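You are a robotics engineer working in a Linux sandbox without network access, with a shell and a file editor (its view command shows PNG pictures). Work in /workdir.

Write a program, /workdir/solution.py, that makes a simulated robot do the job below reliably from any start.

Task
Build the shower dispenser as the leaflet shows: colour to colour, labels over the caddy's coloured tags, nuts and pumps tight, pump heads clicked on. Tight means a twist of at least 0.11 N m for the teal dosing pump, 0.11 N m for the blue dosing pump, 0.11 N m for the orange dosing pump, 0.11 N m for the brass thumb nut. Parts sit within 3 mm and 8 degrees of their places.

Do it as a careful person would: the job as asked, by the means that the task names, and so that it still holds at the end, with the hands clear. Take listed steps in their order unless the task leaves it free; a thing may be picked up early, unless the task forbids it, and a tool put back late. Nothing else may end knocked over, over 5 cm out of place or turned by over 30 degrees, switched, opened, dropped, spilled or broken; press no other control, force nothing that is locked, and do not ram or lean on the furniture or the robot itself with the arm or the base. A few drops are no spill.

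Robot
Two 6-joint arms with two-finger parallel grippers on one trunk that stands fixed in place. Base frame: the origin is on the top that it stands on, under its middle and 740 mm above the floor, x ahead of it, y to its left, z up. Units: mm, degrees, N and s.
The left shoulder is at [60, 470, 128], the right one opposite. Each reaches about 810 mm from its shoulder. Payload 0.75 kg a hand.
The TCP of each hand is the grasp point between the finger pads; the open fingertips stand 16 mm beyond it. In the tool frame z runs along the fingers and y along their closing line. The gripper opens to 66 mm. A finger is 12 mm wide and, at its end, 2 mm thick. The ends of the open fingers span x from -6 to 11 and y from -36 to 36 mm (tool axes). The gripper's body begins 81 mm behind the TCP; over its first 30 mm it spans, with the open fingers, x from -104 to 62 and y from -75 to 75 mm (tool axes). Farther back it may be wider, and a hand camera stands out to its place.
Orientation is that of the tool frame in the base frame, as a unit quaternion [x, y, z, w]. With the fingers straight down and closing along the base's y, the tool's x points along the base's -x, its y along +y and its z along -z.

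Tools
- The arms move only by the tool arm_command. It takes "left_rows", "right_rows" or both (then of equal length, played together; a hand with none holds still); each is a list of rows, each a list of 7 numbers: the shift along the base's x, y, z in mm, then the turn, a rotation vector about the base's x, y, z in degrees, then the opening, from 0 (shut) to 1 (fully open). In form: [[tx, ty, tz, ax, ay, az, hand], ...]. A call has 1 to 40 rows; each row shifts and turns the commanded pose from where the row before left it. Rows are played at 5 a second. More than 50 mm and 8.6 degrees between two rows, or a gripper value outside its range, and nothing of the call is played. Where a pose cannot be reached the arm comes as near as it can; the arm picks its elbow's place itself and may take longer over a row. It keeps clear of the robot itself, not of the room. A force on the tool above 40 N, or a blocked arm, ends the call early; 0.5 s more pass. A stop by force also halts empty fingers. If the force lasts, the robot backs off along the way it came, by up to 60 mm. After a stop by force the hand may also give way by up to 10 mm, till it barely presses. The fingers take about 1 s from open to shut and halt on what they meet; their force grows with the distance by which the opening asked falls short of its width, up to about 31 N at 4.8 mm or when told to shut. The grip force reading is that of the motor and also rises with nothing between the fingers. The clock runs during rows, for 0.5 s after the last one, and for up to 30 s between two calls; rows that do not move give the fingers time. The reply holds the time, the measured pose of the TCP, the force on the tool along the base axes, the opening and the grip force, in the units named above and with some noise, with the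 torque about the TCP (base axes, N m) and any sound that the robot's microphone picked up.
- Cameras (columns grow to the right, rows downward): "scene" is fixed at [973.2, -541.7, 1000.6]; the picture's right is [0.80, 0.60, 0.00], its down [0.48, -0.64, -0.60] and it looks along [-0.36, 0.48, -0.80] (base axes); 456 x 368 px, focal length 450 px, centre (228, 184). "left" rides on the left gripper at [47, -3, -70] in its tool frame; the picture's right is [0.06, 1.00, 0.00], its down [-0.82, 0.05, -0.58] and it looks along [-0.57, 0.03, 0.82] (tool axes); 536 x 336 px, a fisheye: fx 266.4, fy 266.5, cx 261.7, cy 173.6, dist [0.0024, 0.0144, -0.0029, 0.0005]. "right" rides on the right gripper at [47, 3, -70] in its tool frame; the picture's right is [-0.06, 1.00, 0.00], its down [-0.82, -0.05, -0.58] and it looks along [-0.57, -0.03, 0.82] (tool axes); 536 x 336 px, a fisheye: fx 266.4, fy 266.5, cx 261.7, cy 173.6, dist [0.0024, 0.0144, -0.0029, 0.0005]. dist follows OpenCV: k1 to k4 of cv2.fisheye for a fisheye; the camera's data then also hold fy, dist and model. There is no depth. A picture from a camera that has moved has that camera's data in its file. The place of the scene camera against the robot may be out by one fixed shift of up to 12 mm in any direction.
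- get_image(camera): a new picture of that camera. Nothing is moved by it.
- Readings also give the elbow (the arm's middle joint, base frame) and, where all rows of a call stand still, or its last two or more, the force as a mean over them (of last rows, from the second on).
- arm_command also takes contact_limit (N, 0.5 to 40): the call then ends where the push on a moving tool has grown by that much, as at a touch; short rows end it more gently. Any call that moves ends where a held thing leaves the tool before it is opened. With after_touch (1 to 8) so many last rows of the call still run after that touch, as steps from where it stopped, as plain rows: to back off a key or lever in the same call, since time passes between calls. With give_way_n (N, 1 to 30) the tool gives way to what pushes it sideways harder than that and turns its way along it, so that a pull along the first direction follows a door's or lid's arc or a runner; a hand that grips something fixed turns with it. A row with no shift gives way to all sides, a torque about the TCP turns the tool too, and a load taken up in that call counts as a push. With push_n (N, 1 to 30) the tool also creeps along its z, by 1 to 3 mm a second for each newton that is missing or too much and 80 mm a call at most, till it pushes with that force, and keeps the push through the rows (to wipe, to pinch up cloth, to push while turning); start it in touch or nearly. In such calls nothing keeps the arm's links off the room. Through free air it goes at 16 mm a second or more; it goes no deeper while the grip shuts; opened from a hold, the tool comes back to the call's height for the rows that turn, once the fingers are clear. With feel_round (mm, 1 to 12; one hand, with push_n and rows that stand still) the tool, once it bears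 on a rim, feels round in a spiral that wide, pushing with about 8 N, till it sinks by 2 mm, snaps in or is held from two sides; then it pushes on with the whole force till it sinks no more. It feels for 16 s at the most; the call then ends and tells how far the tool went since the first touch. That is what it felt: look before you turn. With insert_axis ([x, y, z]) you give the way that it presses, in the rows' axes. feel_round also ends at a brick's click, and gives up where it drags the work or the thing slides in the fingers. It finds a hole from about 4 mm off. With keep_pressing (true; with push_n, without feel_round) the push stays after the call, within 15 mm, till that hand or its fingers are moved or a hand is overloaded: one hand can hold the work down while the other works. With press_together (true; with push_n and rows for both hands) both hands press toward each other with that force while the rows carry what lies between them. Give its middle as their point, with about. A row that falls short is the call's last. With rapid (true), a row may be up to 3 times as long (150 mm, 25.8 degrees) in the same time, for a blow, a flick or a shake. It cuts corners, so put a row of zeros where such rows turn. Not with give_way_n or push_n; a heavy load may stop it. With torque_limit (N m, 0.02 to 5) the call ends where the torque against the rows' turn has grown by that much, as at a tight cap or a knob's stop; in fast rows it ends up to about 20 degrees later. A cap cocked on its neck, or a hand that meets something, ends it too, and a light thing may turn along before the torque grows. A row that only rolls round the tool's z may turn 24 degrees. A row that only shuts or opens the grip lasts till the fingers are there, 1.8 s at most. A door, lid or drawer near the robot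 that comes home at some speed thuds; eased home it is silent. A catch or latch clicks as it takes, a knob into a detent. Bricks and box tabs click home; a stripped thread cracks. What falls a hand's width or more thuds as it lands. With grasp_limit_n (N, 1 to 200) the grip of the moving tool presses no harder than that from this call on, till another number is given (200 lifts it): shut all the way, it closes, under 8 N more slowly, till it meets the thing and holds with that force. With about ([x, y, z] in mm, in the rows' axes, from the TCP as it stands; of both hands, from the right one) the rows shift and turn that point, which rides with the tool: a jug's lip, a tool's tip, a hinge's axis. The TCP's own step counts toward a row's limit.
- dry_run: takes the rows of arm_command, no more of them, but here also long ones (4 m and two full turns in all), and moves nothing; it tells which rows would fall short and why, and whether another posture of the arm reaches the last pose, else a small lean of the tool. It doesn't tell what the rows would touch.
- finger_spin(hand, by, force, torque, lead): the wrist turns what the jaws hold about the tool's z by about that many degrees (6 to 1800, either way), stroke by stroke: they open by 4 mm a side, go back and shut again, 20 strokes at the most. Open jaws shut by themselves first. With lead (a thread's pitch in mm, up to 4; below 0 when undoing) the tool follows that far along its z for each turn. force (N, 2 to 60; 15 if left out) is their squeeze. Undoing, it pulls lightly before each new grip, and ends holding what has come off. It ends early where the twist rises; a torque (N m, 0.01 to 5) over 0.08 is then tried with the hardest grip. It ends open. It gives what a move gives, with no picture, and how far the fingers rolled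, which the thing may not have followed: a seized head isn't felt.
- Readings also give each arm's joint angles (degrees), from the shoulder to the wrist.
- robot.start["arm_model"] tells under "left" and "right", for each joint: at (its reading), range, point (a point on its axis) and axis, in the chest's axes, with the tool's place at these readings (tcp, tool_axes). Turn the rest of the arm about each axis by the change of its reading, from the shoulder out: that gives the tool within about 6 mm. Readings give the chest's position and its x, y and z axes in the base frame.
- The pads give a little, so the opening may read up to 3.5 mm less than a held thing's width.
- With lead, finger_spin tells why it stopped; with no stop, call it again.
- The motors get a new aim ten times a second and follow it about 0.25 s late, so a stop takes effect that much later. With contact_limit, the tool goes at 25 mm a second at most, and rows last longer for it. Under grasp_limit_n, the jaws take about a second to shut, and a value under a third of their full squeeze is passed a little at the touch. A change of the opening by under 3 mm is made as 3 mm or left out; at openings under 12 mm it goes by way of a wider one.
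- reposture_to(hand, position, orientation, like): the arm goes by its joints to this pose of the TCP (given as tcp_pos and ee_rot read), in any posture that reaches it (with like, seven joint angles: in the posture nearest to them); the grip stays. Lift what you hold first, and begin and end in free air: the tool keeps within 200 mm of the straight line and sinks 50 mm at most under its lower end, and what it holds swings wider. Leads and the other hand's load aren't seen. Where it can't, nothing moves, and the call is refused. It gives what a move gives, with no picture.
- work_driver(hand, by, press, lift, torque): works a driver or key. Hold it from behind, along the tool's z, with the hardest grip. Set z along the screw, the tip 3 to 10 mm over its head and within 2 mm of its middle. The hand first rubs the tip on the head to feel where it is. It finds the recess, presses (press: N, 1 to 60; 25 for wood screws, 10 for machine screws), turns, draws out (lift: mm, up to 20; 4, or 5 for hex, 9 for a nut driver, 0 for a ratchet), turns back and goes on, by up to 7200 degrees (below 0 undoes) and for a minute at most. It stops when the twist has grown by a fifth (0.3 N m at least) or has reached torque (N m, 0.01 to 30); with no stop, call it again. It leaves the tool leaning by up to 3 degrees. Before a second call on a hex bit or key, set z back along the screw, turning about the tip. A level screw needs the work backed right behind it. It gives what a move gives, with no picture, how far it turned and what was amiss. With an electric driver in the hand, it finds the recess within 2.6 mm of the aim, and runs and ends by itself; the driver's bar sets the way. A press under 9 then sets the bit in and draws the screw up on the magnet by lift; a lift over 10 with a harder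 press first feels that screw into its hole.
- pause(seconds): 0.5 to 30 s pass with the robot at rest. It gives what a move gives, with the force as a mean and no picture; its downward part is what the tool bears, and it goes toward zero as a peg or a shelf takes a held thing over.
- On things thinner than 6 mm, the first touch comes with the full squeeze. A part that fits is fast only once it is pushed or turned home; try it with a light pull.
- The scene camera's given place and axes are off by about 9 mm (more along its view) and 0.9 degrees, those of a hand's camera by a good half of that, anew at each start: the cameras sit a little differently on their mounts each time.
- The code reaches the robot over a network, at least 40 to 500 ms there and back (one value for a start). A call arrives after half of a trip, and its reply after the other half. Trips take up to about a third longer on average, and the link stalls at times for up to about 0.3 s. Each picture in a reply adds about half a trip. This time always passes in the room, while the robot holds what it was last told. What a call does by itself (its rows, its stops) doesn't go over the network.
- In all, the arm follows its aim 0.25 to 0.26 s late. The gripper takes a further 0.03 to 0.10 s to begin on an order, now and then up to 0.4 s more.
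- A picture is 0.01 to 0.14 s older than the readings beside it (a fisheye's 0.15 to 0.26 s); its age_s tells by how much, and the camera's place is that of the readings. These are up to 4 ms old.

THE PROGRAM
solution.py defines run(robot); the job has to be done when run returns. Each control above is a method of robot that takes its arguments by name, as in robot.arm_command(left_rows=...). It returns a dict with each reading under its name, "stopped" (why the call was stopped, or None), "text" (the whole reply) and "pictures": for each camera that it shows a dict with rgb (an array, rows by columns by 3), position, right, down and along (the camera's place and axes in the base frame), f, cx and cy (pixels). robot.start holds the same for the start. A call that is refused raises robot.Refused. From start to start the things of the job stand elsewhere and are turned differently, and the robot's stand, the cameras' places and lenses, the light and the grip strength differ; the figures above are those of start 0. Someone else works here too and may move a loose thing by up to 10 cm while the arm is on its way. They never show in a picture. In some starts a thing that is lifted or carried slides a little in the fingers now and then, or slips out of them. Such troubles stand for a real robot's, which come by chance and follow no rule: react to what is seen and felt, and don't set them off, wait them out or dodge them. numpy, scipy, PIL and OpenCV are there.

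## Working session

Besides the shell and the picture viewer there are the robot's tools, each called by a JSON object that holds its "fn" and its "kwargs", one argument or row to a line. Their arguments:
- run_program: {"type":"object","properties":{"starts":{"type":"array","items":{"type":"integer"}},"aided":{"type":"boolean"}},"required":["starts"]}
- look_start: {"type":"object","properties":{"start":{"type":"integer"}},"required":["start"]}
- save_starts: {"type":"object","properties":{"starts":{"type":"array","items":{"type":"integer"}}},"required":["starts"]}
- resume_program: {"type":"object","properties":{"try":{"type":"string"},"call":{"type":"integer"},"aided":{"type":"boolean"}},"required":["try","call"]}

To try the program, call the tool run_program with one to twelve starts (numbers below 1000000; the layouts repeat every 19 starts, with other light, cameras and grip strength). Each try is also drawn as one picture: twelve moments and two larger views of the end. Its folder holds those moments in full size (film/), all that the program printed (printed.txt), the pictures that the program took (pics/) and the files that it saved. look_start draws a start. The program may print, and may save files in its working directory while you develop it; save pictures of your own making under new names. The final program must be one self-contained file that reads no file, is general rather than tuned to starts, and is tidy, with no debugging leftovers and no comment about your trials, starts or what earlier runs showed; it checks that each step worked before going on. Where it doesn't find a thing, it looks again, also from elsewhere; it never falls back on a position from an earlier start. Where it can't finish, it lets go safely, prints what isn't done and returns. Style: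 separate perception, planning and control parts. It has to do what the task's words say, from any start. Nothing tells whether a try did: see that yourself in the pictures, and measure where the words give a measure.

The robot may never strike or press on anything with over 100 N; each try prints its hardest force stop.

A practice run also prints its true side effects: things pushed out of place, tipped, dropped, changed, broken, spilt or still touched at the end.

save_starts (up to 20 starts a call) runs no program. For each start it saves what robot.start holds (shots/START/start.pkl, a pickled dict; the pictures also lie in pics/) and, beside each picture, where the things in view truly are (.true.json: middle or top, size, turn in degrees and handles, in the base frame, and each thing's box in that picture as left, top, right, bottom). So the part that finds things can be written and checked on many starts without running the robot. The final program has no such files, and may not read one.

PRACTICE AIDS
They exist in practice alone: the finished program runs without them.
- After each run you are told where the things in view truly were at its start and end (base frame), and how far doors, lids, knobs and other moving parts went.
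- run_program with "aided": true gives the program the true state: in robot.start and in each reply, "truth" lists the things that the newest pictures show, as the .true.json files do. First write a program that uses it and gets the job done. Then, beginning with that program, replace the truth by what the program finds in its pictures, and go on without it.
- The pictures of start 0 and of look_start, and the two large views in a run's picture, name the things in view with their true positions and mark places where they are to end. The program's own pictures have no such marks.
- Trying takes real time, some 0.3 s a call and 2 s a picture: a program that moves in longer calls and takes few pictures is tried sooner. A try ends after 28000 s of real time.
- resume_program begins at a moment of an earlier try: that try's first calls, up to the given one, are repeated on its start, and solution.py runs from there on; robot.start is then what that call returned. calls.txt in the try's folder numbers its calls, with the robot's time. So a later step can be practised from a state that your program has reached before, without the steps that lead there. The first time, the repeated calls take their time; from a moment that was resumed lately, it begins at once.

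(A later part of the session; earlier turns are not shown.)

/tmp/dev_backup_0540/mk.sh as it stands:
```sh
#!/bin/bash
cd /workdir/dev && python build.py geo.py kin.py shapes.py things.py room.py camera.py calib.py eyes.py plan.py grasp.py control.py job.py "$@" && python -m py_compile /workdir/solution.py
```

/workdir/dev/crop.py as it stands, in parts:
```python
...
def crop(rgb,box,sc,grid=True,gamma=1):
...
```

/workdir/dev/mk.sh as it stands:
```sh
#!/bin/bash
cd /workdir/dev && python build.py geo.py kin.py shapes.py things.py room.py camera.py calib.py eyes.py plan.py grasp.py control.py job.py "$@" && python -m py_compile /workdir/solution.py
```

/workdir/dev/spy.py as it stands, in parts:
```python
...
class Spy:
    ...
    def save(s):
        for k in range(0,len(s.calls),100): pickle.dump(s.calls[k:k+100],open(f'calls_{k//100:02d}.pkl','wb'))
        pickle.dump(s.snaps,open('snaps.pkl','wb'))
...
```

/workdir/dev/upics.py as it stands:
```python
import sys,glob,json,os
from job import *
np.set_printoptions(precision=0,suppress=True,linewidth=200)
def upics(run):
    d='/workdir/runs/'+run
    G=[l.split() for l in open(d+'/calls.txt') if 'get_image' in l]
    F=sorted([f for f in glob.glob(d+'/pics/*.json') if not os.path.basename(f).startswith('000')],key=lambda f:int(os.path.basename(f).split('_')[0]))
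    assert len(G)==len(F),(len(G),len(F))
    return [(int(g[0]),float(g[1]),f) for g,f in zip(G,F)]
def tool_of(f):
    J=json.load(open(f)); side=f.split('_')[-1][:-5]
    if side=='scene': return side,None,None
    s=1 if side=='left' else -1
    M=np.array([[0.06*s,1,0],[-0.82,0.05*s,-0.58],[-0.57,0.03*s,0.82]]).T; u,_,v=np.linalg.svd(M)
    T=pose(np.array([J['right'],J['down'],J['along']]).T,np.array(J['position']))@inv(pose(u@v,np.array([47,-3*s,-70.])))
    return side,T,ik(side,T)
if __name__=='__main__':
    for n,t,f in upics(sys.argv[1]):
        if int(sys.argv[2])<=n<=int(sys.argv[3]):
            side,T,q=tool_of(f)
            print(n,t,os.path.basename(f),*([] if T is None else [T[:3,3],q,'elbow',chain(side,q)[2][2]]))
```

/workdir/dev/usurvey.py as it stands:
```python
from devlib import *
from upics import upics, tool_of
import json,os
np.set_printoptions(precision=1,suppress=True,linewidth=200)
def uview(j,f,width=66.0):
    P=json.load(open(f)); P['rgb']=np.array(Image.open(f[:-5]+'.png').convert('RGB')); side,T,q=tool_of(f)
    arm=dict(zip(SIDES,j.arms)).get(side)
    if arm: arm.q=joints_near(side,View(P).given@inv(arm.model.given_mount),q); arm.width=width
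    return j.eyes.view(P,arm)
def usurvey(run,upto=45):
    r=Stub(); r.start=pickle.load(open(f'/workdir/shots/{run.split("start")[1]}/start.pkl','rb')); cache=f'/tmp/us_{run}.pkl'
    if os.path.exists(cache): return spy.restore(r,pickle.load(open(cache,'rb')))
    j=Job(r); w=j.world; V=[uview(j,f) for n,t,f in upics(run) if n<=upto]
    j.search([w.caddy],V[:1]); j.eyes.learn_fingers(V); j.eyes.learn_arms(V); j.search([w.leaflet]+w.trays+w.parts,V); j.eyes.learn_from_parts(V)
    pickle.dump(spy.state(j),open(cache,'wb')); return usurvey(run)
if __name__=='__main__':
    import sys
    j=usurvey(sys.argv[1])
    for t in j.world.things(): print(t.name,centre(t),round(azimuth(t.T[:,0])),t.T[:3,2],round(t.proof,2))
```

View /workdir/runs/051_start1037/film.png

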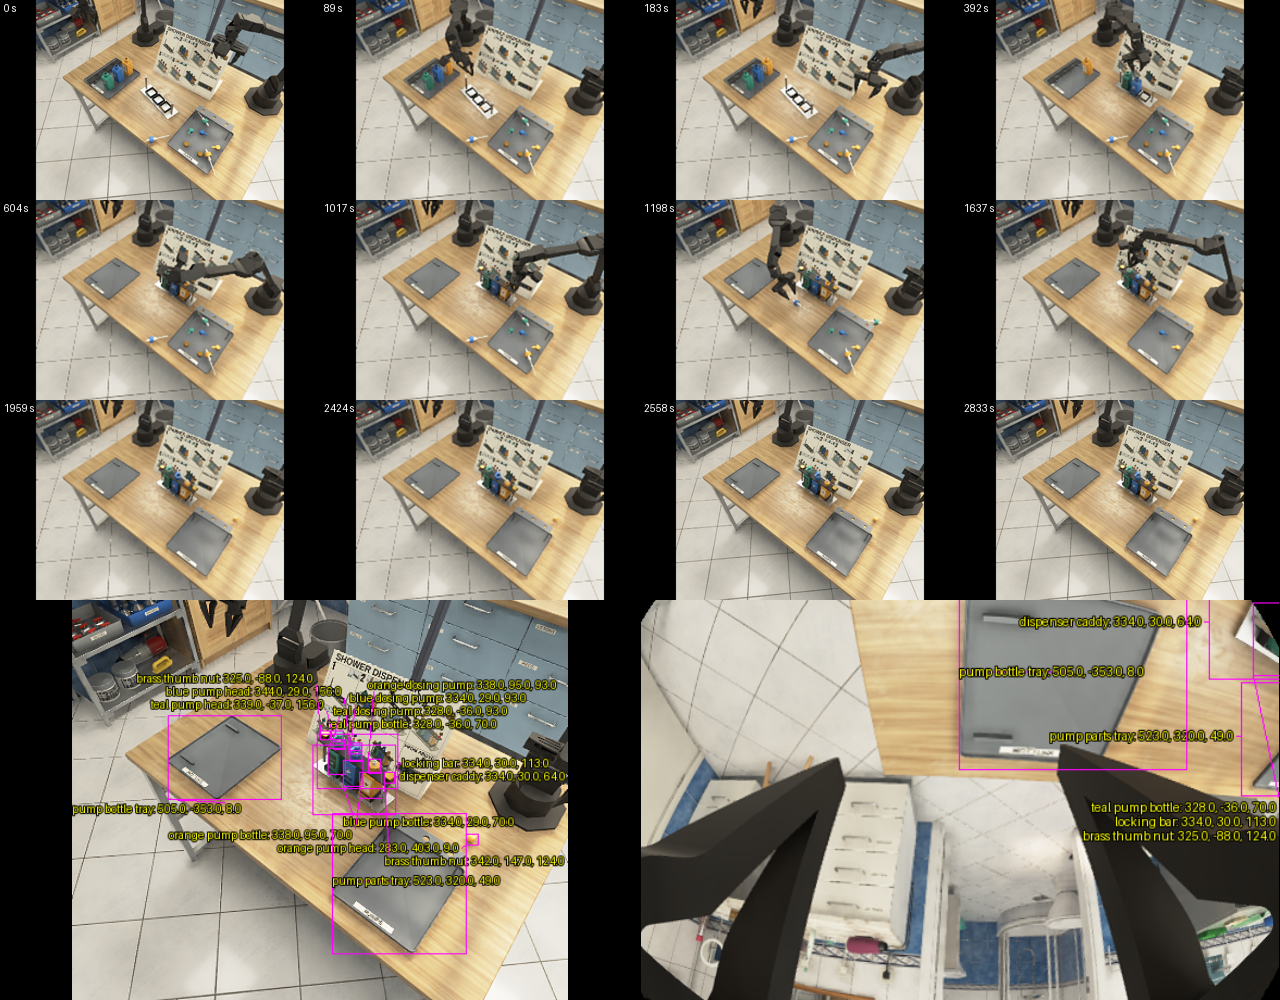

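{"fn": "save_starts", "kwargs": {
  "starts": [1037]
}}

```text
shots/1037: start.pkl, pics/000_scene.true.json, pics/000_right.true.json, pics/000_left.true.json
```

```bash
cd /workdir/dev && ./mk.sh spy.py >/dev/null 2>&1; (python usurvey.py 051_start1037 > /tmp/us.txt 2>&1 &); python upics.py 051_start1037 725 800 | cut -c1-90; python - <<'EOF'
from upics import *
from PIL import Image, ImageDraw
P=[(n,f) for n,t,f in upics('051_start1037') if 733<=n<=775][:16]
W=Image.new('RGB',(536*4*3//4,336*4*3//4))
for k,(n,f) in enumerate(P):
    im=Image.open(f[:-5]+'.png').convert('RGB').resize((402,252)); ImageDraw.Draw(im).text((4,4),str(n),fill='red'); W.paste(im,(k%4*402,k//4*252))
W.save('/tmp/m.png')
EOF
```

```text
727 1752.3 785_left.json [328.  32. 219.] [  62.   32.   45.  -10.  100. -126.] elbow [157
729 1767.9 787_left.json [521. 421.  70.] [-1. 39. 65. 17. 95. 45.] elbow [295. 475. 324.]
735 1778.3 793_left.json [508. 403.  41.] [-1. 43. 67. 22. 97. 44.] elbow [308. 474. 307.]
737 1785.2 795_left.json [533. 505.  46.] [ -10.   44.   61.   14.   97. -117.] elbow [307
741 1792.9 799_left.json [546. 520.  69.] [ -12.   47.   51.   15.  103. -114.] elbow [313
743 1798.3 801_scene.json
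745 1801.7 803_left.json [474. 489. 228.] [-2.  9. 79. -2. 89. -1.] elbow [164. 473. 416.]
747 1806.3 805_left.json [444. 465. 218.] [ 15.  -7. 106. -31.  67. -51.] elbow [ 83. 464.
749 1813.2 807_left.json [478. 512. 226.] [-16.   6.  86.  21.  81.  59.] elbow [145. 494.
751 1823.1 809_left.json [552. 544.  98.] [-14.  47.  45.  16. 107.  -8.] elbow [312. 535.
753 1831.5 811_left.json [538. 511.  76.] [ -4.  28.  79.  -2.  74. -29.] elbow [255. 484.
759 1842.0 817_left.json [539. 511.  45.] [ -5.  31.  80.   1.  70. -32.] elbow [265. 488.
761 1846.9 819_left.json [292. 406.  44.] [ 19. -13. 142.  -6.  46.  18.] elbow [ 53. 472.
765 1853.9 823_left.json [316. 408.  84.] [ 13.  -0. 121.   1.  75.   9.] elbow [116. 457.
767 1857.7 825_scene.json
769 1860.9 827_left.json [226. 424. 226.] [ 18. -38. 124.  -2.  91.   0.] elbow [-72. 514.
771 1865.4 829_left.json [197. 411. 216.] [ 71. -48. 136. -34.  96. -24.] elbow [ -0. 644.
773 1872.2 831_left.json [238. 445. 224.] [-18. -37. 126.  23.  92.  42.] elbow [-66. 429.
776 1886.6 834_left.json [551. 231. 218.] [ 27.  30.  50.  -2.  86. -24.] elbow [240. 380.
778 1890.8 836_left.json [375. 182. 235.] [43. 14. 69. -2. 97. 53.] elbow [156. 379. 404.]
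780 1896.2 838_left.json [378. 482. 233.] [  -1.  -11.  101.   -1.   85. -101.] elbow [ 63
782 1899.3 840_left.json [381. 370. 218.] [ 26. -16. 111. -15.  67. -61.] elbow [ 38. 480.
784 1906.2 842_left.json [565. 392. 232.] [10. 26. 53. -3. 92. 84.] elbow [242. 438. 371.]
786 1910.0 844_left.json [567. 308. 239.] [ 14.  31.  44.   9.  95. 134.] elbow [260. 419.
788 1915.1 846_left.json [357.  31. 218.] [58. 22. 63. -5. 77. 85.] elbow [151. 327. 383.]
791 1922.9 849_right.json [ 473. -363.  209.] [ 5.  6. 88. 21. 77. -5.] elbow [ 152. -462.
793 1929.5 851_right.json [ 467. -254.  238.] [  36.   21.   60.  -19.   99. -124.] elbow 
795 1934.2 853_right.json [ 502. -462.  239.] [  0.  18.  64.   2.  99. -83.] elbow [ 208.
797 1938.6 855_right.json [ 431. -100.  216.] [ 43.  21.  66.   5.  75. -82.] elbow [ 178.
800 1964.5 859_left.json [432. 103. 250.] [ 35.  19.  66.  27.  76. -89.] elbow [185. 382.
```

View /tmp/m.png

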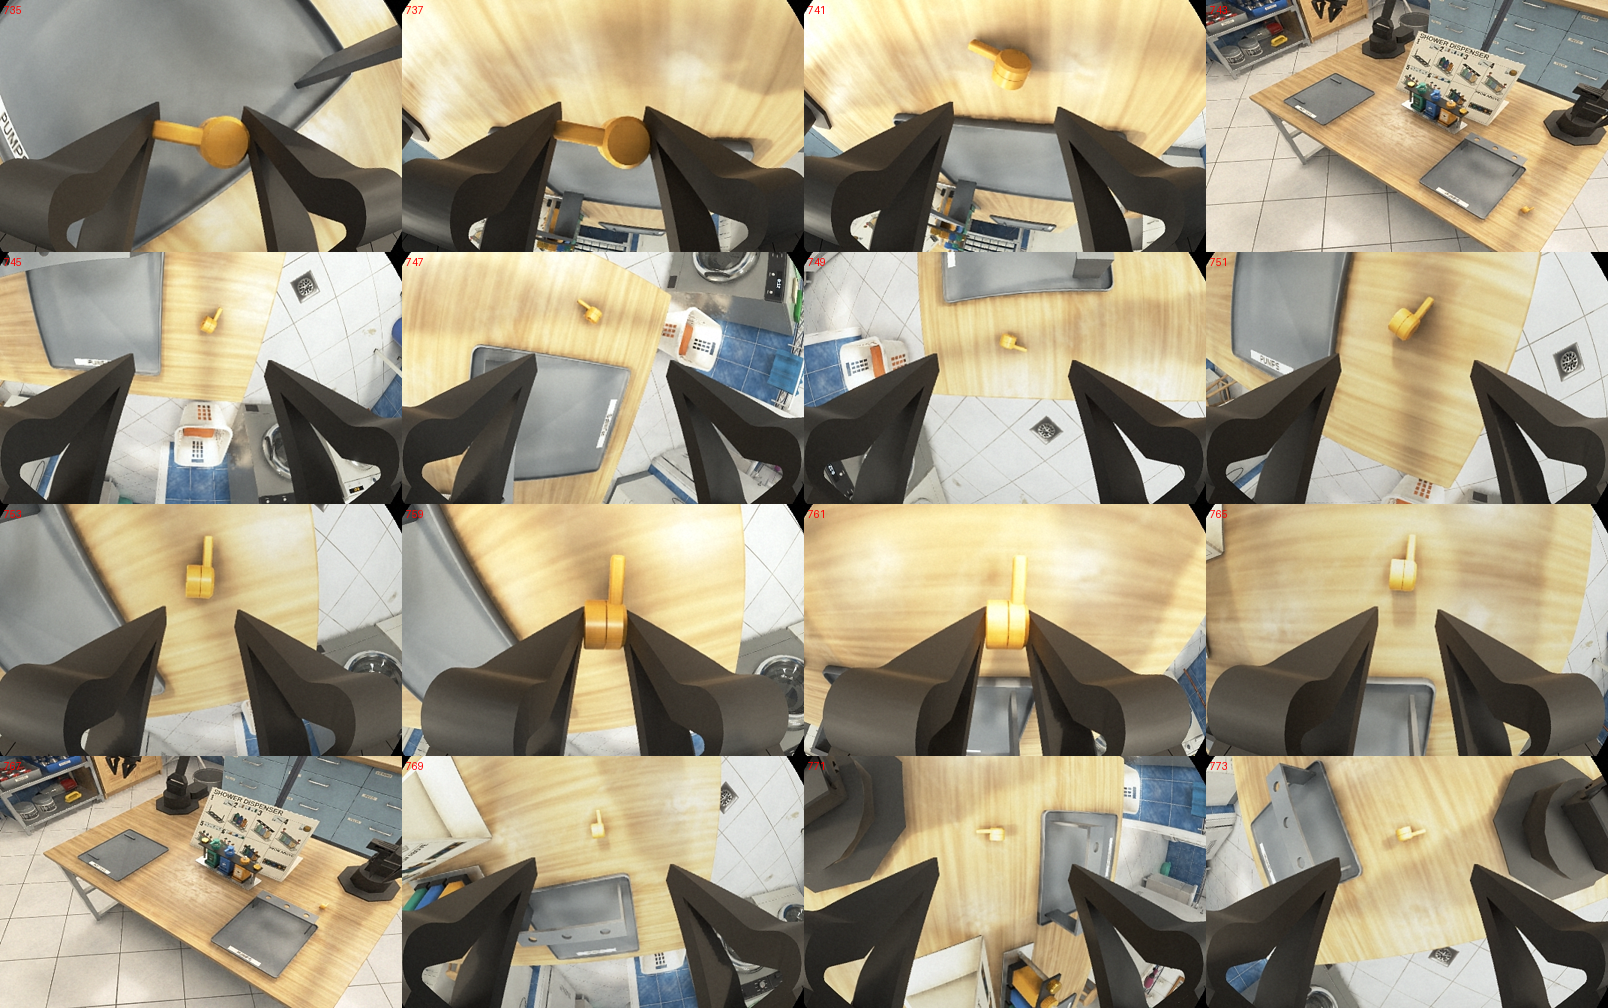

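```bash
cd /workdir/dev && cat eyes.py
```

```text
from calib import *
# ======================================================================================
# Perception: finding things
# ======================================================================================

CELL = 4.0
TABLE = np.stack(np.meshgrid(np.arange(200, 800, CELL), np.arange(-720, 720, CELL), indexing="ij"), -1)


def in_the_way(view, others, point, radius):
    """Those of the placed shapes that may hide something within radius of the point, in the camera's frame."""
    back = inv(view.camera)
    ray, near = apply(back, point), []
    for shape, T in others + view.carried:
        middle = apply(back @ T, shape.middle)
        if length(middle - ray * np.clip(middle @ ray / (ray @ ray), 0, 1)) < shape.radius + radius:
            near.append((shape, back @ T))
    return near


def in_plain_sight(view, points, others):
    seen = view.sees(view.pixels_of(points))
    local = apply(inv(view.camera), points)
    for shape, T in in_the_way(view, others, points.mean(0), np.ptp(points, axis=0).max()):
        seen &= ~shape.hides(inv(T)[:3, 3], apply(inv(T), local))
    return seen


def best_views(views, point, radius, others, count):
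    """The views that show most of what lies round a point, and show it largest."""
    points = point + radius * np.array([(0, 0, 0), X, -X, Y, -Y, 0.5 * Z])
    worth = [in_plain_sight(v, points, others).mean() ** 2 * v.focal[0] / (length(v.camera[:3, 3] - point) + 150)
             for v in views]
    return [views[k] for k in np.argsort(worth)[::-1][:count] if worth[k] > 0]


def search(views, shape, poses, shifts, step, others):
    """The best of the poses, each moved by each shift, with its agreement with the pictures (up to 1)."""
    total, count = np.zeros((2, len(poses), len(shifts)))
    for view in views:
        back = inv(view.camera)
        hiding = in_the_way(view, others, apply(poses[0], shape.middle), shape.radius)
        for k, T in enumerate(poses):
            t, c = match_shifts(view, shape, back @ T, shifts @ back[:3, :3].T, step, hiding)
            total[k] += t
            count[k] += c
    scores = total / (count + 0.25)
    k, j = np.unravel_index(scores.argmax(), scores.shape)
    return shifted(poses[k], shifts[j]), scores[k, j]


def level_shifts(reach, step):
    return np.array([(a, b, 0) for a in grid(reach, step) for b in grid(reach, step)])


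def turn_step(shape, step):
    return math.degrees(1.5 * step / shape.radius)


def turned(T, yaw, pivot):
    """A pose turned about the upright through a point of its own."""
    return pose(rz(yaw) @ T[:3, :3], apply(T, pivot)) @ pose(p=-pivot)


def narrow(views, shape, T, reach, turn, others):
    """Searches round a pose on the level, in ever finer steps."""
    step = max(reach / 6, 1.5)
    while True:
        poses = [turned(T, yaw, shape.middle) for yaw in grid(turn, turn_step(shape, step))]
        T, score = search(views, shape, poses, level_shifts(reach, step), step, others)
        if step <= 2.5:
            return T, score
        reach, turn, step = 1.2 * step, min(turn, turn_step(shape, step)), step / 2.5


def sightings(views, shape, T, sigma, slack, others, good=0.45):
    """Fits the shape, which is within slack of the pose T, to each picture that shows enough of it."""
    found = []
    for view in views:
        middle = apply(T, shape.middle)
        spread = np.clip(slack * view.focal[0] / length(view.camera[:3, 3] - middle), 1.5, 7)
        seen = sight(view, shape, inv(view.camera) @ T, sigma, spread, in_the_way(view, others, middle, shape.radius))
        if seen and seen.quality > good and seen.count >= 20:
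            found.append(seen)
    return found


def rest_sigma(kind, T):
    """How far a resting thing's pose may be from a guess, as a twist in its own frame."""
    if not upright(T) and kind in (NUT, HEAD):
        return np.linalg.norm(np.vstack([T[:3, :3].T * (3, 3, 0.4), T[:3, :3].T * (2, 2, 6)]), axis=1)
    if not upright(T) or kind is BAR:
        return np.r_[np.abs(T[:3, :3].T) @ (5, 5, 2), (3, 1, 3) if kind is BAR else (6, 6, 1)]
    return np.array([5, 5, 0.7, 0.3, 0.3, 6 if kind.period else 0.1])


def open_table(view, others, height):
    """Where over the table, at that height, none of the placed shapes stands in the camera's way."""
    mask, eye = np.ones(TABLE.shape[:2], np.uint8), view.camera[:3, 3]
    for corners in (apply(T, outline) for shape, T in others for outline in shape.outlines):
        if corners[:, 2].max() > height + 10:
            rays = np.c_[corners[:, :2], corners[:, 2].clip(height, eye[2] - 20)] - eye
            shadow = eye[:2] + rays[:, :2] * (height - eye[2]) / rays[:, 2:]
            cells = np.round((shadow - TABLE[0, 0]) / CELL).astype(np.int32)
            cv2.fillConvexPoly(mask, cv2.convexHull(cells[:, ::-1].copy()), 0)
    return mask


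def spots(views, thing, others):
    """Places on the table that stand out in a part's colour, the most striking first."""
    points = np.dstack([TABLE, np.full(TABLE.shape[:2], thing.kind.rests[0].height + 2.0)]).astype(np.float32)
    size, total, count = thing.kind.bulk / 6, 0.0, 0.0
    for view in views:
        local = apply(inv(view.camera), points).astype(np.float32)
        pixels = view.project(local)
        seen = view.sees(pixels).astype(np.float32)
        level = seen * sample(cv2.GaussianBlur(view.painted(thing.paint), (0, 0), 1), pixels)
        near, wide = (cv2.GaussianBlur(level, (0, 0), s) / (cv2.GaussianBlur(seen, (0, 0), s) + 0.01)
                      for s in (size, 4 * size))
        weight = seen * np.minimum(view.focal[0] / np.linalg.norm(local, axis=2), 1) ** 2
        weight *= open_table(view, others, points[0, 0, 2])
        total, count = total + weight * np.sqrt(np.maximum(near - wide, 0)), count + weight
    score = cv2.GaussianBlur((total / (count + 0.1)).astype(np.float32), (0, 0), 1)
    peaks = np.argwhere((score == cv2.dilate(score, np.ones((9, 9)))) & (score > 0.15))
    return [points[i, j].astype(float) for i, j in sorted(peaks, key=lambda p: -score[tuple(p)])]


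def allot(fits):
    """Of some (proof, pose, sightings, thing) fits, those that agree best with the pictures if each thing has one
    place, and each place one thing."""
    things, places, best = list({fit[3]: None for fit in fits}), [], {}
    for fit in sorted(fits, key=lambda fit: -fit[0]):
        _, T, _, thing = fit
        heart = apply(T, thing.kind.heart)
        places.append((thing.shape, inv(T)))
        place = next(k for k, (shape, back) in enumerate(places) if k == len(places) - 1 or shape.holds(apply(back, heart), 4))
        best.setdefault((things.index(thing), place), fit)
    proofs = np.zeros((len(things), len(places)))
    for cell, fit in best.items():
        proofs[cell] = fit[0] ** 2
    return [best[cell] for cell in zip(*linear_sum_assignment(proofs, maximize=True)) if cell in best]


def face_picture(view, T, middle, width, height, others):
    """An upright patch that faces the -y of the pose T, as a view shows it: its colours, where it is in plain sight,
    and the view's pixels to the millimetre across it."""
    points = apply(T, np.stack(np.meshgrid(grid(width / 2, 1.5), [0], grid(height / 2, 1.5)), -1)[0] + middle)
    ray = view.camera[:3, 3] - apply(T, middle)
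    facing = -unit(ray) @ T[:3, 1]
    seen = np.zeros(points.shape[:2], bool)
    if facing > 0.15:
        seen = in_plain_sight(view, points.reshape(-1, 3), others).reshape(seen.shape)
    return sample(view.rgb, view.pixels_of(points)), seen, facing * view.focal[0] / length(ray)


def print_evidence(colours, seen, resolution):
    """How strongly a face's picture shows print (above 0) or a plain surface (below 0)."""
    mask = cv2.erode(seen.astype(np.uint8), np.ones((5, 5), np.uint8)).astype(np.float32)
    if mask.mean() < 0.4:
        return 0.0
    fine, coarse = (cv2.GaussianBlur(np.log(colours + 12) * mask[..., None], (0, 0), s)
                    / (cv2.GaussianBlur(mask, (0, 0), s)[..., None] + 1e-6) for s in (1, 4))
    detail = np.percentile(np.abs(fine - coarse)[mask > 0].max(1), 70)
    return float(np.clip(3 * math.log(detail / 0.055 + 1e-6), -2, 2)) * min(1.0, resolution / 0.3)


def middle_light(view, end):
    """How light the middle of a face is against the rest of it. The face lies in the xy plane of the pose end."""
    points = apply(end, np.stack(np.meshgrid(grid(6, 0.75), grid(6, 0.75), [0]), -1)[:, :, 0])
    light = cv2.GaussianBlur(sample(view.rgb, view.pixels_of(points)).max(2), (0, 0), 1.5)
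    note("bore", light[3:-3, 3:-3].min() / np.median(light))  #D
    return light[3:-3, 3:-3].min() / (np.median(light) + 1e-6)


class Eyes:
    """Takes pictures, keeps the models of arms and cameras true, and tells the world where things are."""

    def __init__(self, robot, world, arms):
        self.robot, self.world, self.arms = robot, world, arms
        self.scene = SceneModel()
        self.groups = []

    def view(self, picture, arm=None):
        view = View(picture)
        view.model = arm.model if arm else self.scene
        if arm:
            view.joints = (arm.q + joints_near(arm.side, view.given @ inv(arm.model.given_mount), arm.q)) / 2
            view.weight, view.opening = weight_torques(arm.side, view.joints), arm.width
        else:
            view.doubt = (2.0, 0.1)
        self.place(view)
        return view

    def take(self, arm=None):
        time.sleep(0.2)
        name = arm.side if arm else "scene"
        return self.view(self.robot.get_image(camera=name)["pictures"][name], arm)

    def place(self, view):
        """Sets a view's camera by its model, and blanks out the hand's own fingers."""
        view.camera = view.model.camera(view)
        if view.model is not self.scene:
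            view.fingers = finger_shape(round(view.opening, 1))
            view.blank(apply(inv(view.model.mount()), np.array(view.fingers.outlines)))

    def recalibrate(self, views):
        poses = calibrate([arm.model for arm in self.arms] + [self.scene], self.groups)
        self.groups = [(T, sigma, seen) for T, (_, sigma, seen) in zip(poses, self.groups)]
        for view in views:
            self.place(view)
        return poses

    def learn_fingers(self, views):
        """Finds where each hand's camera sits against its fingers."""
        shifts = np.array(list(itertools.product(grid(12, 2), grid(12, 2), grid(15, 3))))
        for arm in self.arms:
            found, guess = [], inv(arm.model.mount())
            for view in (v.unblanked() for v in views if v.model is arm.model and len(found) < 4):
                scores = match_shifts(view, view.fingers, guess, shifts @ guess[:3, :3].T, 2)[0]
                start = guess @ pose(p=shifts[scores.argmax()])
                seen = sight(view, view.fingers, guess, (8, 8, 12, 0.5, 0.5, 0.8), 5, start=start)
                found += [seen] if seen and seen.quality > 0.7 else []
            self.groups.append((None, np.ones(6), found))
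        self.recalibrate(views)

    def learn_arms(self, views):
        """Calibrates arms and cameras on pictures of the caddy on the table; tells whether enough of them served."""
        caddy, found = self.world.caddy, {}
        self.groups.append(None)
        for reach, view in itertools.product((45, 8), views):
            if best_views([view], caddy.heart(), 60, [], 1):
                T, _ = narrow([view], caddy.shape, caddy.T, reach, reach / 4.5, [])
                seen = sightings([view], caddy.shape, T, (8, 8, 12, 4, 4, 4), 8 if reach > 10 else 3, [], 0.55)
                if seen and seen[0].count > 80:
                    found[id(view)] = seen[0]
                    self.groups[-1] = (caddy.T, np.array([30, 30, 0.1, 0.02, 0.02, 5]), list(found.values()))
                    caddy.T = levelled(self.recalibrate(views)[-1])
        if not found:
            self.groups.pop()
        note("arms", [sum(s.view.model is arm.model and s.misfit < 6 for s in found.values()) for arm in self.arms])  #D
        return all(sum(s.view.model is arm.model and s.misfit < 6 for s in found.values()) >= 2 for arm in self.arms)

    def learn_from_parts(self, views):
        """Carries the calibration on over the table, with the things that were found there."""
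        found = [t for t in self.world.things(self.world.caddy, self.world.leaflet) if t.seen]
        self.groups += [(t.T, rest_sigma(t.kind, t.T) * (3, 3, 1, 1, 1, 1) if upright(t.T) else rest_sigma(t.kind, t.T), t.seen)
                        for t in found]
        for thing, T in zip([self.world.caddy] + found, self.recalibrate(views)[-len(found) - 1:]):
            thing.T = T

    def fit(self, thing, T, views, slack=3.0):
        """Fits a loose thing near the pose T: its pose, the sightings, and how well the pictures bear it out."""
        others, sigma = self.world.placed(thing), rest_sigma(thing.kind, T)
        views = best_views(views, apply(T, thing.kind.heart), thing.kind.bulk, others, 5)
        guess, seen = T, []
        for width in (slack, 1.0):
            seen = sightings(views, thing.shape, T, sigma, width, others)
            T = fuse(guess, sigma, seen)
        proof = search(views[:3], thing.shape, [T], np.zeros((1, 3)), 1.5, others)[1] if seen else 0.0
        return T, seen, proof

    def leads(self, thing, views, seeds, reach):
        """The best fit of a loose thing round each promising seed, in any way that it can lie."""
        kind, others = thing.kind, self.world.placed(thing)
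        step, rough, fits = min(reach / 2.6, 0.25 * kind.bulk + 2.5, 14), [], []
        for seed in seeds:
            heart = apply(self.world.resting(kind, kind.rests[0], seed, 0), kind.heart)
            near = best_views(views, heart, max(reach / 2, kind.bulk), others, 3)
            for rest in kind.rests if near else ():
                odds = rest.odds ** (0.2 if thing.tumbled else 1)
                headings = np.linspace(0, rest.period, 1 + int(rest.period / turn_step(thing.shape, step)), endpoint=False)
                for sector in np.array_split(headings, 1 + kind.bulk // 30):
                    poses = [self.world.resting(kind, rest, seed, heading) for heading in sector]
                    T, score = search(near, thing.shape, poses, level_shifts(reach, step), step, others)
                    rough.append((score * odds, T, near, odds))
        rough.sort(key=lambda lead: -lead[0])
        for _, T, near, odds in (lead for lead in rough[:7] if lead[0] > 0.5 * rough[0][0]):
            T, _ = narrow(near, thing.shape, T, 1.2 * step, turn_step(thing.shape, step), others)
            T, seen, proof = self.fit(thing, T, views)
            fits.append((proof * odds, T, seen))
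        return fits

    def find(self, things, views, seeds=None, reach=None):
        """Searches the pictures for loose things, round the seeds or wherever their colours show. Things that are not
        found are left without a pose."""
        fits = []
        for thing in things:
            thing.T, thing.proof = None, 0.0
        for thing in things:
            starts = seeds
            if seeds is None:
                starts = spots(views, thing, self.world.placed())
                starts = [p for p in starts if not self.world.taken(p, 0.4 * thing.kind.bulk)][:7]
                if self.world.bar.seat is not None:
                    starts += [apply(self.world.bar.T, (x, y, 15)) for x in grid(120, 20) for y in (-9, 9)]
            fits += [(*fit, thing) for fit in self.leads(thing, views, starts, reach or 0.9 * thing.kind.bulk)]
        free = [(proof, T, seen, thing) for proof, T, seen, thing in fits if proof > 0.2
                and not (thing.kind in PART_KINDS and self.world.taken(apply(T, thing.kind.heart), 0.4 * thing.kind.bulk))]
        self.fits = free  #D
        for proof, T, seen, thing in allot(free):
            thing.T, thing.seen, thing.proof = T, seen, proof

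    def read_tags(self, views):
        """Turns the caddy's frame so that the tags are on its -y, and notes each colour's socket, if they show."""
        world, options = self.world, []
        for T in (world.caddy.T, world.caddy.T @ pose(rz(180))):
            levels = []
            for x in SOCKETS:
                faces = [face_picture(view, T, TAG + x * X, 34, 8, world.placed(world.caddy)) for view in views]
                colours = np.concatenate([colours[seen] for colours, seen, _ in faces])
                weights = np.concatenate([np.full(seen.sum(), resolution ** 2) for _, seen, resolution in faces])
                levels.append({c: paintness(c, colours) @ weights / (weights.sum() + 5) for c in COLOURS})
            options += [([level[c] for level, c in zip(levels, order)], T, order) for order in itertools.permutations(COLOURS)]
        options.sort(key=lambda option: -sum(option[0]))
        levels, T, order = options[0]
        if min(levels) > 0.12 and sum(levels) - sum(options[1][0]) > 0.3:
            world.caddy.T, world.socket = T, dict(zip(order, SOCKETS))

    def label_evidence(self, bottle, T, views):
        others = self.world.placed(bottle)
        return sum(print_evidence(*face_picture(view, T, LABEL, 26, 72, others)) for view in views)

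    def read_label(self, bottle, views):
        """Turns a bottle's frame so that its label is on its -y. Returns the poses of the faces that are in doubt."""
        faces = [bottle.T @ pose(rz(90 * k)) for k in range(4)]
        evidence = np.array([self.label_evidence(bottle, T, views) for T in faces])
        order = np.argsort(-evidence)
        bottle.T = faces[order[0]]
        doubtful = [faces[k] for k in order if evidence[k] > evidence[order[0]] - 1.6]
        return doubtful if len(doubtful) > 1 else []

    def read_bore(self, part, view):
        """Turns the frame of a nut or head end for end if a close picture shows the dark bore on top, or none underneath."""
        facing, top = unit(view.camera[:3, 3] - part.heart()) @ part.T[:3, 2], pose(ry(180), 2 * part.kind.heart)
        end = part.T @ top if facing > 0 else part.T
        if abs(facing) > 0.35 and in_plain_sight(view, apply(end, 7 * np.array([X, -X, Y, -Y])), self.world.placed(part)).all():
            light = middle_light(view, end)
            part.T = part.T @ top if (light < 0.55 if facing > 0 else light > 0.85) else part.T

    def refit(self, thing, shape, guess, sigma, views, reach, turn):
        """The pose of a shape that has moved by no more than reach and turn from a guess, and its proof."""
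        with_it = self.world.fitted() if thing is self.world.caddy else []
        others = self.world.placed(thing, *with_it, *[arm.load for arm in self.arms])
        T, _ = narrow(views, shape, guess, reach, turn, others)
        guess = guess if reach < 10 else T
        for slack in (2.5, 1.0):
            seen = sightings(views, shape, T, sigma, slack, others)
            T = fuse(guess, sigma, seen)
        self.proof = search(views, shape, [T], np.zeros((1, 3)), 1.5, others)[1] if seen else 0.0  #D
        return T, search(views, shape, [T], np.zeros((1, 3)), 1.5, others)[1] if seen else 0.0

    def check(self, thing, views, least=0.25, doubt=6.0):
        """Whether a loose thing is still where it was thought to be, and turned within about doubt of that; its pose
        is set to what these views show."""
        turn = math.degrees(8 / thing.shape.radius) if thing.kind.period or not upright(thing.T) else 0
        sigma = np.minimum(rest_sigma(thing.kind, thing.T), np.repeat((NEVER, doubt), 3))
        T, proof = self.refit(thing, thing.shape, thing.T, sigma, views, 8, turn)
        if thing.kind is PUMP and not upright(T):
            end_for_end = self.refit(thing, thing.shape, turned(thing.T, 180, PUMP.heart), sigma, views, 8, turn)
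            T, proof = end_for_end if end_for_end[1] > max(1.3 * proof, 0.48) else (T, proof)
        if proof > least:
            thing.T = T
            if thing.tumbled:
                self.read_bore(thing, views[0])
        return proof > least

    def check_fitted(self, part, views):
        """Whether a part is still upright near its place on the caddy; its pose is set to what these views show. A head
        is sought only close by, lest its pump's collar be taken for it."""
        reach, shift = (1.5, (1, 1, 0.3)) if part.kind is HEAD else (8, (3, 3, 1.5))
        T, proof = self.refit(part, part.shape, part.T, (*shift, 0.3, 0.3, 4 if part.kind.period else 0.1), views, reach, 0)
        if proof > 0.25:
            part.T = pose(rz(azimuth(T[:, 0])), T[:3, 3])
        return proof > 0.25

    def check_caddy(self, views, reaches=(8,)):
        """Follows the caddy, with all that is fitted to it, in case it has been shifted; tells whether it shows."""
        world, whole = self.world, self.world.assembly()
        fits = [self.refit(world.caddy, whole, levelled(world.caddy.T), (6, 6, 1.2, 0.2, 0.2, 3), views, reach, reach / 3)
                for reach in reaches]
        T, proof = max(fits, key=lambda fit: fit[1])
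        self.proof = proof  #D
        if proof > 0.22:
            world.put_caddy(T)
        return proof > 0.22

    def anchor(self, views):
        """Sets each view's camera by the caddy in its picture, so that parts can be measured against the caddy."""
        world, whole = self.world, self.world.assembly()
        for view in views:
            for seen in sightings([view], whole, world.caddy.T, (2, 2, 2, 0.4, 0.4, 0.4), 2.5,
                                  world.placed(world.caddy, *world.fitted())):
                view.camera = world.caddy.T @ inv(seen.fitted)

    def measure(self, part, views):
        """The pose of a part that was put on the caddy about as part.T, but may be higher, lower or askew; None if
        it is not there."""
        others, fits = self.world.placed(part), []
        shifts = np.array(list(itertools.product(grid(4.5, 1.5), grid(4.5, 1.5), np.arange(-7.5, 22, 1.5))))
        attitudes = [([rz(yaw) for yaw in ((0, -12, 12) if part.kind is HEAD else (0,))], 1.0)]
        for lean in {BAR: (4,), HEAD: (11, 30, 48)}.get(part.kind, (11,)):
            attitudes.append(([rot(lean * rz(heading) @ Y) for heading in range(0, 360, 180 if part.kind is BAR else 30)], 0.85))
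        for turns, odds in attitudes:
            T = guess = search(views, part.shape, [part.T @ pose(R) for R in turns], shifts, 1.5, others)[0]
            sigma = (3, 3, 3, 4, 4, 8 if part.kind.period else 0.1)
            for slack in (2.5, 1.0):
                seen = sightings(views, part.shape, T, sigma, slack, others)
                T = fuse(guess, sigma, seen)
            fits += [(odds * search(views, part.shape, [T], np.zeros((1, 3)), 1.5, others)[1], T)] if seen else []
        proof, T = max(fits + [(0.22, None)], key=lambda fit: fit[0])
        self.proof = proof  #D
        return T

    def check_load(self, arm, view, trust=1.0):
        """Whether the hand's camera sees its load. arm.grip is set to how the load lies in the fingers, unless the old
        one, with that much trust, fits as well. A tilt hardly shows, so a part that stood upright is taken to have
        kept its attitude unless it has plainly slid."""
        part, tool, bare = arm.load, inv(arm.model.mount()), view.unblanked()
        fingers, pads = [(view.fingers, tool)], pose(p=(PAD_MIDDLE, 0, 5))

        def scores(T, shifts):
            total, count = match_shifts(bare, part.shape, T, shifts, 1.5, fingers)
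            return total / (count + 0.1)

        def fitted(grip, reach, swing, pitch):
            sigma = spread_about(inv(grip) @ pads, (4, 0.5, 4, 0.25, pitch, 1.5 if pitch > 1 else 0.25))
            sigma += np.diag([0, 0, 0, 0, 0, 1.5 ** 2])
            shifts = np.array([(a, 0, b) for a in grid(reach, 1.5) for b in grid(reach, 1.5)]) @ tool[:3, :3].T
            poses = [tool @ pads @ pose(ry(a)) @ inv(pads) @ grip for a in grid(swing, turn_step(part.shape, 2))]
            rough = np.array([scores(T, shifts) for T in poses])
            k, j = np.unravel_index(rough.argmax(), rough.shape)
            start = shifted(poses[k], shifts[j])
            seen = sight(bare, part.shape, start if reach > 10 else tool @ grip, sigma, 5, fingers, start)
            if seen is None:
                return 0.0, None
            return scores(seen.fitted, np.zeros((1, 3)))[0] * min(1.0, seen.quality / 0.6), inv(tool) @ seen.fitted

        proof, grip = fitted(arm.taken.grip, 4.5, *((0, 0.25) if arm.taken.level else (9 if part.kind is BAR else 6, 6)))
        kept = (1.0 if part.kind is BAR else trust) * scores(tool @ arm.grip, np.zeros((1, 3)))[0]
        self.proof = (proof, kept)  #D
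        if max(proof, kept) < 0.5:
            slid, elsewhere = fitted(arm.taken.grip, 15, 36, 6)
            self.proof += (slid,)  #D
            if 0.68 * slid > max(proof, kept, 0.18):
                proof, grip, arm.taken = slid, elsewhere, arm.taken._replace(grip=elsewhere, level=False)
                note("SLID", self.proof)  #D
        if proof > max(kept, 0.18):
            arm.grip = grip
            arm.taken = arm.taken._replace(grip=grip) if part.kind is BAR else arm.taken
        part.T = arm.tool() @ arm.grip
        view.carried = [(part.shape, part.T)]
        return max(proof, kept) > 0.18
```

```bash
cd /workdir/dev && sed -n 120,188p things.py; grep -n "def paintness" -B22 -A22 camera.py | head -90; grep -n "def match_shifts" -A32 *.py | grep -v "^old" | cut -d- -f3- | head -50; grep -n "def painted" -B30 -A40 camera.py | sed -n 1,90p; cat /tmp/us.txt
```

```text
                          ((-2.1, 0.15, 13.4), (-17.3, 3.74, -35.6), -1)):
            a, b = ((np.array(p) + Y * opening / 2) * (1, sign, 1) for p in (a, b))
            s.edge(a, b, -Z, out * sign * Y, "dark", drawn=True)
    return s.done()


# ======================================================================================
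# The things of the job
# ======================================================================================


# A way to lie: the turn from upright, the height of the heart, the period of the outline's heading, and how likely it is.
Rest = collections.namedtuple("Rest", "turn height period odds")
# A way to take a thing: the tool's pose in its frame, its width there, the lowest place for the fingertips, and a cost.
Grip = collections.namedtuple("Grip", "G width lowest cost")
UPRIGHT, LYING, ALL_ROUND = np.eye(3), ry(-90), range(0, 360, 15)
BESIDE_NOZZLE = [side + off for side in (90, 270) for off in range(-30, 31, 15)]
UNDER_RACK, FROM_BELOW = range(-60, -34, 5), range(120, 241, 10)


def across(height, width, headings, lowest, cost=0, aside=0.0, leans=range(-150, 151, 10)):
    """Grips that close across a thing's axis, with these headings and leans of the tool."""
    return [Grip(pose(rz(heading) @ ry(180 + lean), (0, aside, height)) @ pose(p=-PAD_MIDDLE * X), width,
                 lowest if abs(lean) <= 90 else -NEVER, cost + min(abs(lean) / 25, 3) ** 2)
            for heading in headings for lean in leans]


def by_the_rim(height, width, radius, cost):
    """Grips that close along a thing's axis, with the fingertips that far from it."""
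    return [Grip(pose(rz(heading) @ rx(side), height * Z) @ pose(p=-FINGERTIP - radius * Z), width, -NEVER, cost)
            for heading in range(0, 360, 4) for side in (90, -90)]


class Kind:
    """What the things of one sort share. The heart is the middle of the main body and bulk its radius; period is the
    turn about z after which a part serves equally well, 0 for a round one."""

    def __init__(self, build, heart, bulk, period, rests, grips=()):
        self.build, self.heart, self.bulk, self.period = build, heart * Z, bulk, period
        self.rests, self.grips = [Rest(*rest) for rest in rests], grips


CADDY = Kind(caddy_shape, 20, 40, 180, [(UPRIGHT, 20, 180, 1)],
             [grip._replace(G=shifted(grip.G, x * X), cost=grip.cost + abs(x))
              for x in SOCKETS for grip in across(22, SOCKET_WIDTH, (0, 180), 11)])
LEAFLET = Kind(leaflet_shape, 130, 90, 360, [(UPRIGHT, 130, 360, 1)])
PARTS_TRAY = Kind(lambda _: tray_shape(266, True), 12, 90, 360, [(UPRIGHT, 12, 360, 1)])
BOTTLE_TRAY = Kind(lambda _: tray_shape(278, False), 12, 90, 180, [(UPRIGHT, 12, 180, 1)])
BOTTLE = Kind(bottle_shape, 55, 26, 360, [(UPRIGHT, 55, 90, 1), (LYING, 24, 360, 0.9)],
              across(115, 24, ALL_ROUND, 102.5) + across(84, 48, range(0, 360, 90), 60, 8))
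BAR = Kind(bar_shape, 3, 22, 180, [(UPRIGHT, 3, 180, 0.9), (UPRIGHT, 15, 180, 1)],
           across(3, 44, (0, 180), -5) + across(13, 44, (0, 180), 0, 25))
NUT = Kind(nut_shape, 8, 12, 0, [(UPRIGHT, 8, 0, 1), (LYING, 12.8, 180, 0.8)],
           across(10, 25.6, ALL_ROUND, 2.5) + across(13, 25.6, ALL_ROUND, 2.5, 15, leans=UNDER_RACK)
           + across(5, 25.6, ALL_ROUND, 0, 30, leans=FROM_BELOW) + by_the_rim(8, 16, -3, 30))
PUMP = Kind(pump_shape, 9, 15, 0,
            [(ry(-88), 16.5, 360, 1)] + [(ry(tilt - 90), z, 360, 0.9) for tilt, z in ((14, 26), (20, 18), (-10, 17))],
            across(9.5, 32.4, ALL_ROUND, -3) + by_the_rim(9.3, 18.6, 8.5, 20) + across(-11.5, 12.8, ALL_ROUND, -NEVER, 16)
            + across(32, 9, ALL_ROUND, -NEVER, 35) + across(-40, 4.3, ALL_ROUND, -NEVER, 30)
            + across(-72, 4.3, ALL_ROUND, -NEVER, 40))
HEAD = Kind(head_shape, 9, 11, 360,
            [(UPRIGHT, 9, 360, 1), (rx(180), 9, 360, 0.8)] + [(LYING @ rz(roll), 11.5, 360, 0.8) for roll in (-14, 90, 194)],
            across(11.5, 23, BESIDE_NOZZLE, 3) + across(13.5, 43.2, (0, 180), 3, 22, -10.1)
            + across(14, 23, BESIDE_NOZZLE + [48, 132, 228, 312], 3, 15, leans=UNDER_RACK)
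            + across(5, 23, BESIDE_NOZZLE, 0, 30, leans=FROM_BELOW) + by_the_rim(9, 18, -3, 45)
            + [grip._replace(G=pose(rz(turn)) @ grip.G) for turn in (-14, 14) for grip in across(16, 43, (0, 180), 3, 40, -10)])
PART_KINDS = (BOTTLE, BAR, NUT, PUMP, HEAD)


1-from room import *
2-# ======================================================================================
3-# Perception: pictures, and fitting shapes to their edges
4-# ======================================================================================
5-
6-HUES = {"teal": unit((-0.93, -0.21)), "blue": unit((-0.6, 0.47)), "orange": unit((0.25, -1.0)), "brass": unit((0.25, -1.0))}
7-OPPONENTS = {"teal": (-1, 0.8, 0.2), "blue": (-0.8, -0.2, 1), "orange": (0.6, 0.4, -1)}
8-
9-
10:def paintness(paint, rgb):
11-    """A measure, nearly free of exposure, that is higher on this paint than on what usually surrounds it."""
12-    red, green, blue = (np.log(rgb[..., k] + 12) for k in range(3))
13-    if paint in HUES:
14-        (u, v), a, b = HUES[paint].tolist(), red - green, blue - green
15-        return np.maximum(a * u + b * v - np.abs(a * v - b * u), 0)
16-    if paint == "white":
17-        return np.minimum(np.minimum(red, green), blue)
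18-    if paint in ("dark", "metal"):
19-        return -np.maximum(np.maximum(red, green), blue)
20-    return 1.5 * (blue - red)
21-
22-
23-def sample(image, pixels):
24-    """Bilinear samples of an image at an array of pixels (rows x columns x 2)."""
25-    pixels = np.asarray(pixels, np.float32)
26-    return cv2.remap(image, pixels[..., 0], pixels[..., 1], cv2.INTER_LINEAR, borderMode=cv2.BORDER_REPLICATE)
27-
28-
29-class View:
30-    """One picture, its lens, the place of its camera, and the placed shape of what its hand carried."""
31-
32-    def __init__(self, picture):
camera.py:114:def match_shifts(view, shape, T, shifts, step, others=(), most=90):
    """For the shape at T moved by each shift (camera frame): the summed agreement of its outline with the picture,
    and the number of samples that count."""
    index, _, normals = visible_edges(view, shape, T, others, in_picture=False)
    chosen = np.linspace(0, len(index) - 1, min(most, len(index))).astype(int)
    wanted = 0.5 * step * view.focal[0] / length(apply(T, shape.middle))
    blur = min((1.0, 1.5, 2.2, 3.3, 5.0, 7.5), key=lambda b: abs(math.log(b / wanted)))
    total, count = np.zeros(len(shifts)), np.zeros(len(shifts))
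    for paint in set(shape.paints[index[chosen]]):
        part = chosen[shape.paints[index[chosen]] == paint]
        points = apply(T, shape.points[index[part]]).astype(np.float32) + shifts.astype(np.float32)[:, None]
        found = sample(view.slopes(paint, blur), view.project(points))
        agreement = found[..., 0] * normals[part, 0] + found[..., 1] * normals[part, 1]
        across = found[..., 0] * normals[part, 1] - found[..., 1] * normals[part, 0]
        total += (agreement ** 2 - across ** 2 if paint == "metal" else agreement * np.abs(agreement)).sum(1)
        count += found[..., 2].sum(1)
    return total / max(len(chosen), 1), count / max(len(chosen), 1)


def edge_offsets(view, pixels, normals, paints, spread):
    """How far along each normal the picture shows the edge (pixels), and how far that is to be believed (0 to 1)."""
    steps = grid(math.ceil(2.5 * spread + 3), 0.5)
    line = pixels[:, None] + steps[:, None] * normals[:, None]
    sideways = normals[:, None, ::-1] * (1, -1)
    colour = sum(sample(view.rgb, line + k * sideways) for k in (-1, 0, 1)) / 3
    light = (colour / 255) ** 1.4
    rise = np.linalg.norm(light[:, 4:-2] - light[:, 2:-4], axis=2)
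    clear = np.linalg.norm(np.log((colour[:, 6:] + 25) / (colour[:, :-6] + 25)), axis=2)
    for paint in set(paints) - {"metal"}:
        part = paints == paint
        level = paintness(paint, colour[part])
        clear[part] = np.minimum(clear[part], 2 * (level[:, :-6] - level[:, 6:]))
        if paint in HUES:
49-        flat, depth = points[..., :2], points[..., 2:]
50-        if self.dist is None:
51-            scaled = flat / np.maximum(depth, 1e-3)
52-        else:
53-            off = np.sqrt(flat[..., :1] ** 2 + flat[..., 1:] ** 2 + 1e-12)
54-            scaled = flat * (self.bend(np.arctan2(off, depth)) / off)
55-        return scaled * self.focal.astype(points.dtype) + self.centre.astype(points.dtype)
56-
57-    def pixels_of(self, points):
58-        return self.project(apply(inv(self.camera), points))
59-
60-    def blank(self, bodies):
61-        """Leaves out the lens's dark corners, and convex bodies given by their corners in the camera's frame."""
62-        mask = cv2.circle(np.zeros((self.height, self.width), np.uint8), tuple(self.centre.astype(int)), 298, 1, -1)
63-        for corners in bodies:
64-            points = np.linspace(corners, np.roll(corners, len(corners) // 2, 0), 5).reshape(-1, 3)
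65-            cv2.fillConvexPoly(mask, cv2.convexHull(np.round(self.project(points)).astype(np.int32)), 0)
66-        self.usable = cv2.erode(mask, np.ones((7, 7), np.uint8)) > 0
67-
68-    def unblanked(self):
69-        view = copy.copy(self)
70-        view.usable = np.ones_like(self.usable)
71-        return view
72-
73-    def sees(self, pixels):
74-        u, v = np.round(pixels[..., 0]).astype(int), np.round(pixels[..., 1]).astype(int)
75-        inside = (u >= 2) & (v >= 2) & (u < self.width - 2) & (v < self.height - 2)
76-        return inside & self.usable[v.clip(0, self.height - 1), u.clip(0, self.width - 1)]
77-
78-    @functools.lru_cache(30)
79:    def painted(self, paint):
80-        return paintness(paint, cv2.GaussianBlur(self.rgb, (0, 0), 0.7)).astype(np.float32)
81-
82-    @functools.lru_cache(40)
83-    def slopes(self, paint, blur):
84-        """Per pixel, the direction in which the paint fades (shorter where faint), and whether the pixel counts."""
85-        level = cv2.GaussianBlur(self.painted(paint), (0, 0), blur)
86-        across, down = cv2.Sobel(level, cv2.CV_32F, 1, 0, scale=-0.125), cv2.Sobel(level, cv2.CV_32F, 0, 1, scale=-0.125)
87-        counts = np.pad(self.usable[2:-2, 2:-2], 2).astype(np.float32)
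88-        scale = counts / np.sqrt(across ** 2 + down ** 2 + (0.05 / blur) ** 2)
89-        return cv2.merge([across * scale, down * scale, counts])
90-
91-
92-def visible_edges(view, shape, T, others=(), in_picture=True):
93-    """Index, pixel and outward pixel normal of the edge samples that show with the shape at T (camera frame).
94-    The others are (shape, pose) pairs, also in the camera's frame, that may stand in the way."""
95-    eye = inv(T)[:3, 3]
96-    to_eye = eye - shape.points
97-    first, second = (shape.first * to_eye).sum(1) > 0, (shape.second * to_eye).sum(1) > 0
98-    index = np.flatnonzero(np.where(shape.drawn, first, first != second))
99-    if in_picture:
100-        index = index[view.sees(view.project(apply(T, shape.points[index])))]
101-    index = index[~shape.hides(eye, shape.points[index])]
102-    for other, place in others:
103-        back = inv(place)
104-        index = index[~other.hides(back[:3, 3], apply(back @ T, shape.points[index]))]
105-    points = shape.points[index]
106-    pixels = view.project(apply(T, points))
107-    along = view.project(apply(T, points + 0.1 * shape.tangents[index])) - pixels
108-    normals = np.c_[along[:, 1], -along[:, 0]] / np.maximum(np.linalg.norm(along, axis=1, keepdims=True), 1e-9)
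109-    out = shape.second[index] + shape.first[index] * ~shape.drawn[index, None]
110-    outward = view.project(apply(T, points + 0.1 * out)) - pixels
111-    return index, pixels, normals * np.where((outward * normals).sum(1) < 0, -1, 1)[:, None]
112-
113-
114-def match_shifts(view, shape, T, shifts, step, others=(), most=90):
115-    """For the shape at T moved by each shift (camera frame): the summed agreement of its outline with the picture,
116-    and the number of samples that count."""
117-    index, _, normals = visible_edges(view, shape, T, others, in_picture=False)
118-    chosen = np.linspace(0, len(index) - 1, min(most, len(index))).astype(int)
119-    wanted = 0.5 * step * view.focal[0] / length(apply(T, shape.middle))
```

```bash
cd /workdir/dev && python - <<'EOF'
from PIL import Image
import numpy as np
d='/workdir/runs/051_start1037/pics/'
W=Image.new('RGB',(1500,300))
for k,(f,c) in enumerate((('823',(264,88)),('827',(262,95)),('829',(250,103)),('831',(270,103)),('819',(270,150)))):
    im=Image.open(d+f+'_left.png').convert('RGB'); r=50 if k in(0,4) else 25
    W.paste(im.crop((c[0]-r,c[1]-r,c[0]+r,c[1]+r)).resize((300,300),0),(300*k,0))
    a=np.array(im); print(f,[tuple(int(v) for v in a[c[1]+(5 if k<2 else 0),c[0]+dx]) for dx in (-30,-10,-5,0,5,10,30)])
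W.save('/tmp/m.png')
EOF
```

```text
823 [(210, 187, 134), (237, 231, 181), (233, 225, 181), (240, 225, 162), (232, 228, 189), (235, 230, 194), (214, 194, 137)]
827 [(229, 214, 162), (208, 185, 129), (238, 236, 211), (239, 233, 204), (242, 234, 176), (191, 153, 98), (225, 207, 153)]
829 [(236, 228, 182), (212, 185, 116), (177, 145, 80), (241, 235, 179), (247, 245, 222), (249, 242, 199), (210, 184, 128)]
831 [(226, 206, 150), (247, 235, 155), (229, 221, 163), (242, 237, 204), (244, 232, 169), (247, 238, 177), (236, 227, 183)]
819 [(106, 59, 18), (255, 255, 228), (253, 252, 223), (255, 254, 211), (255, 255, 207), (252, 254, 220), (185, 135, 60)]
```

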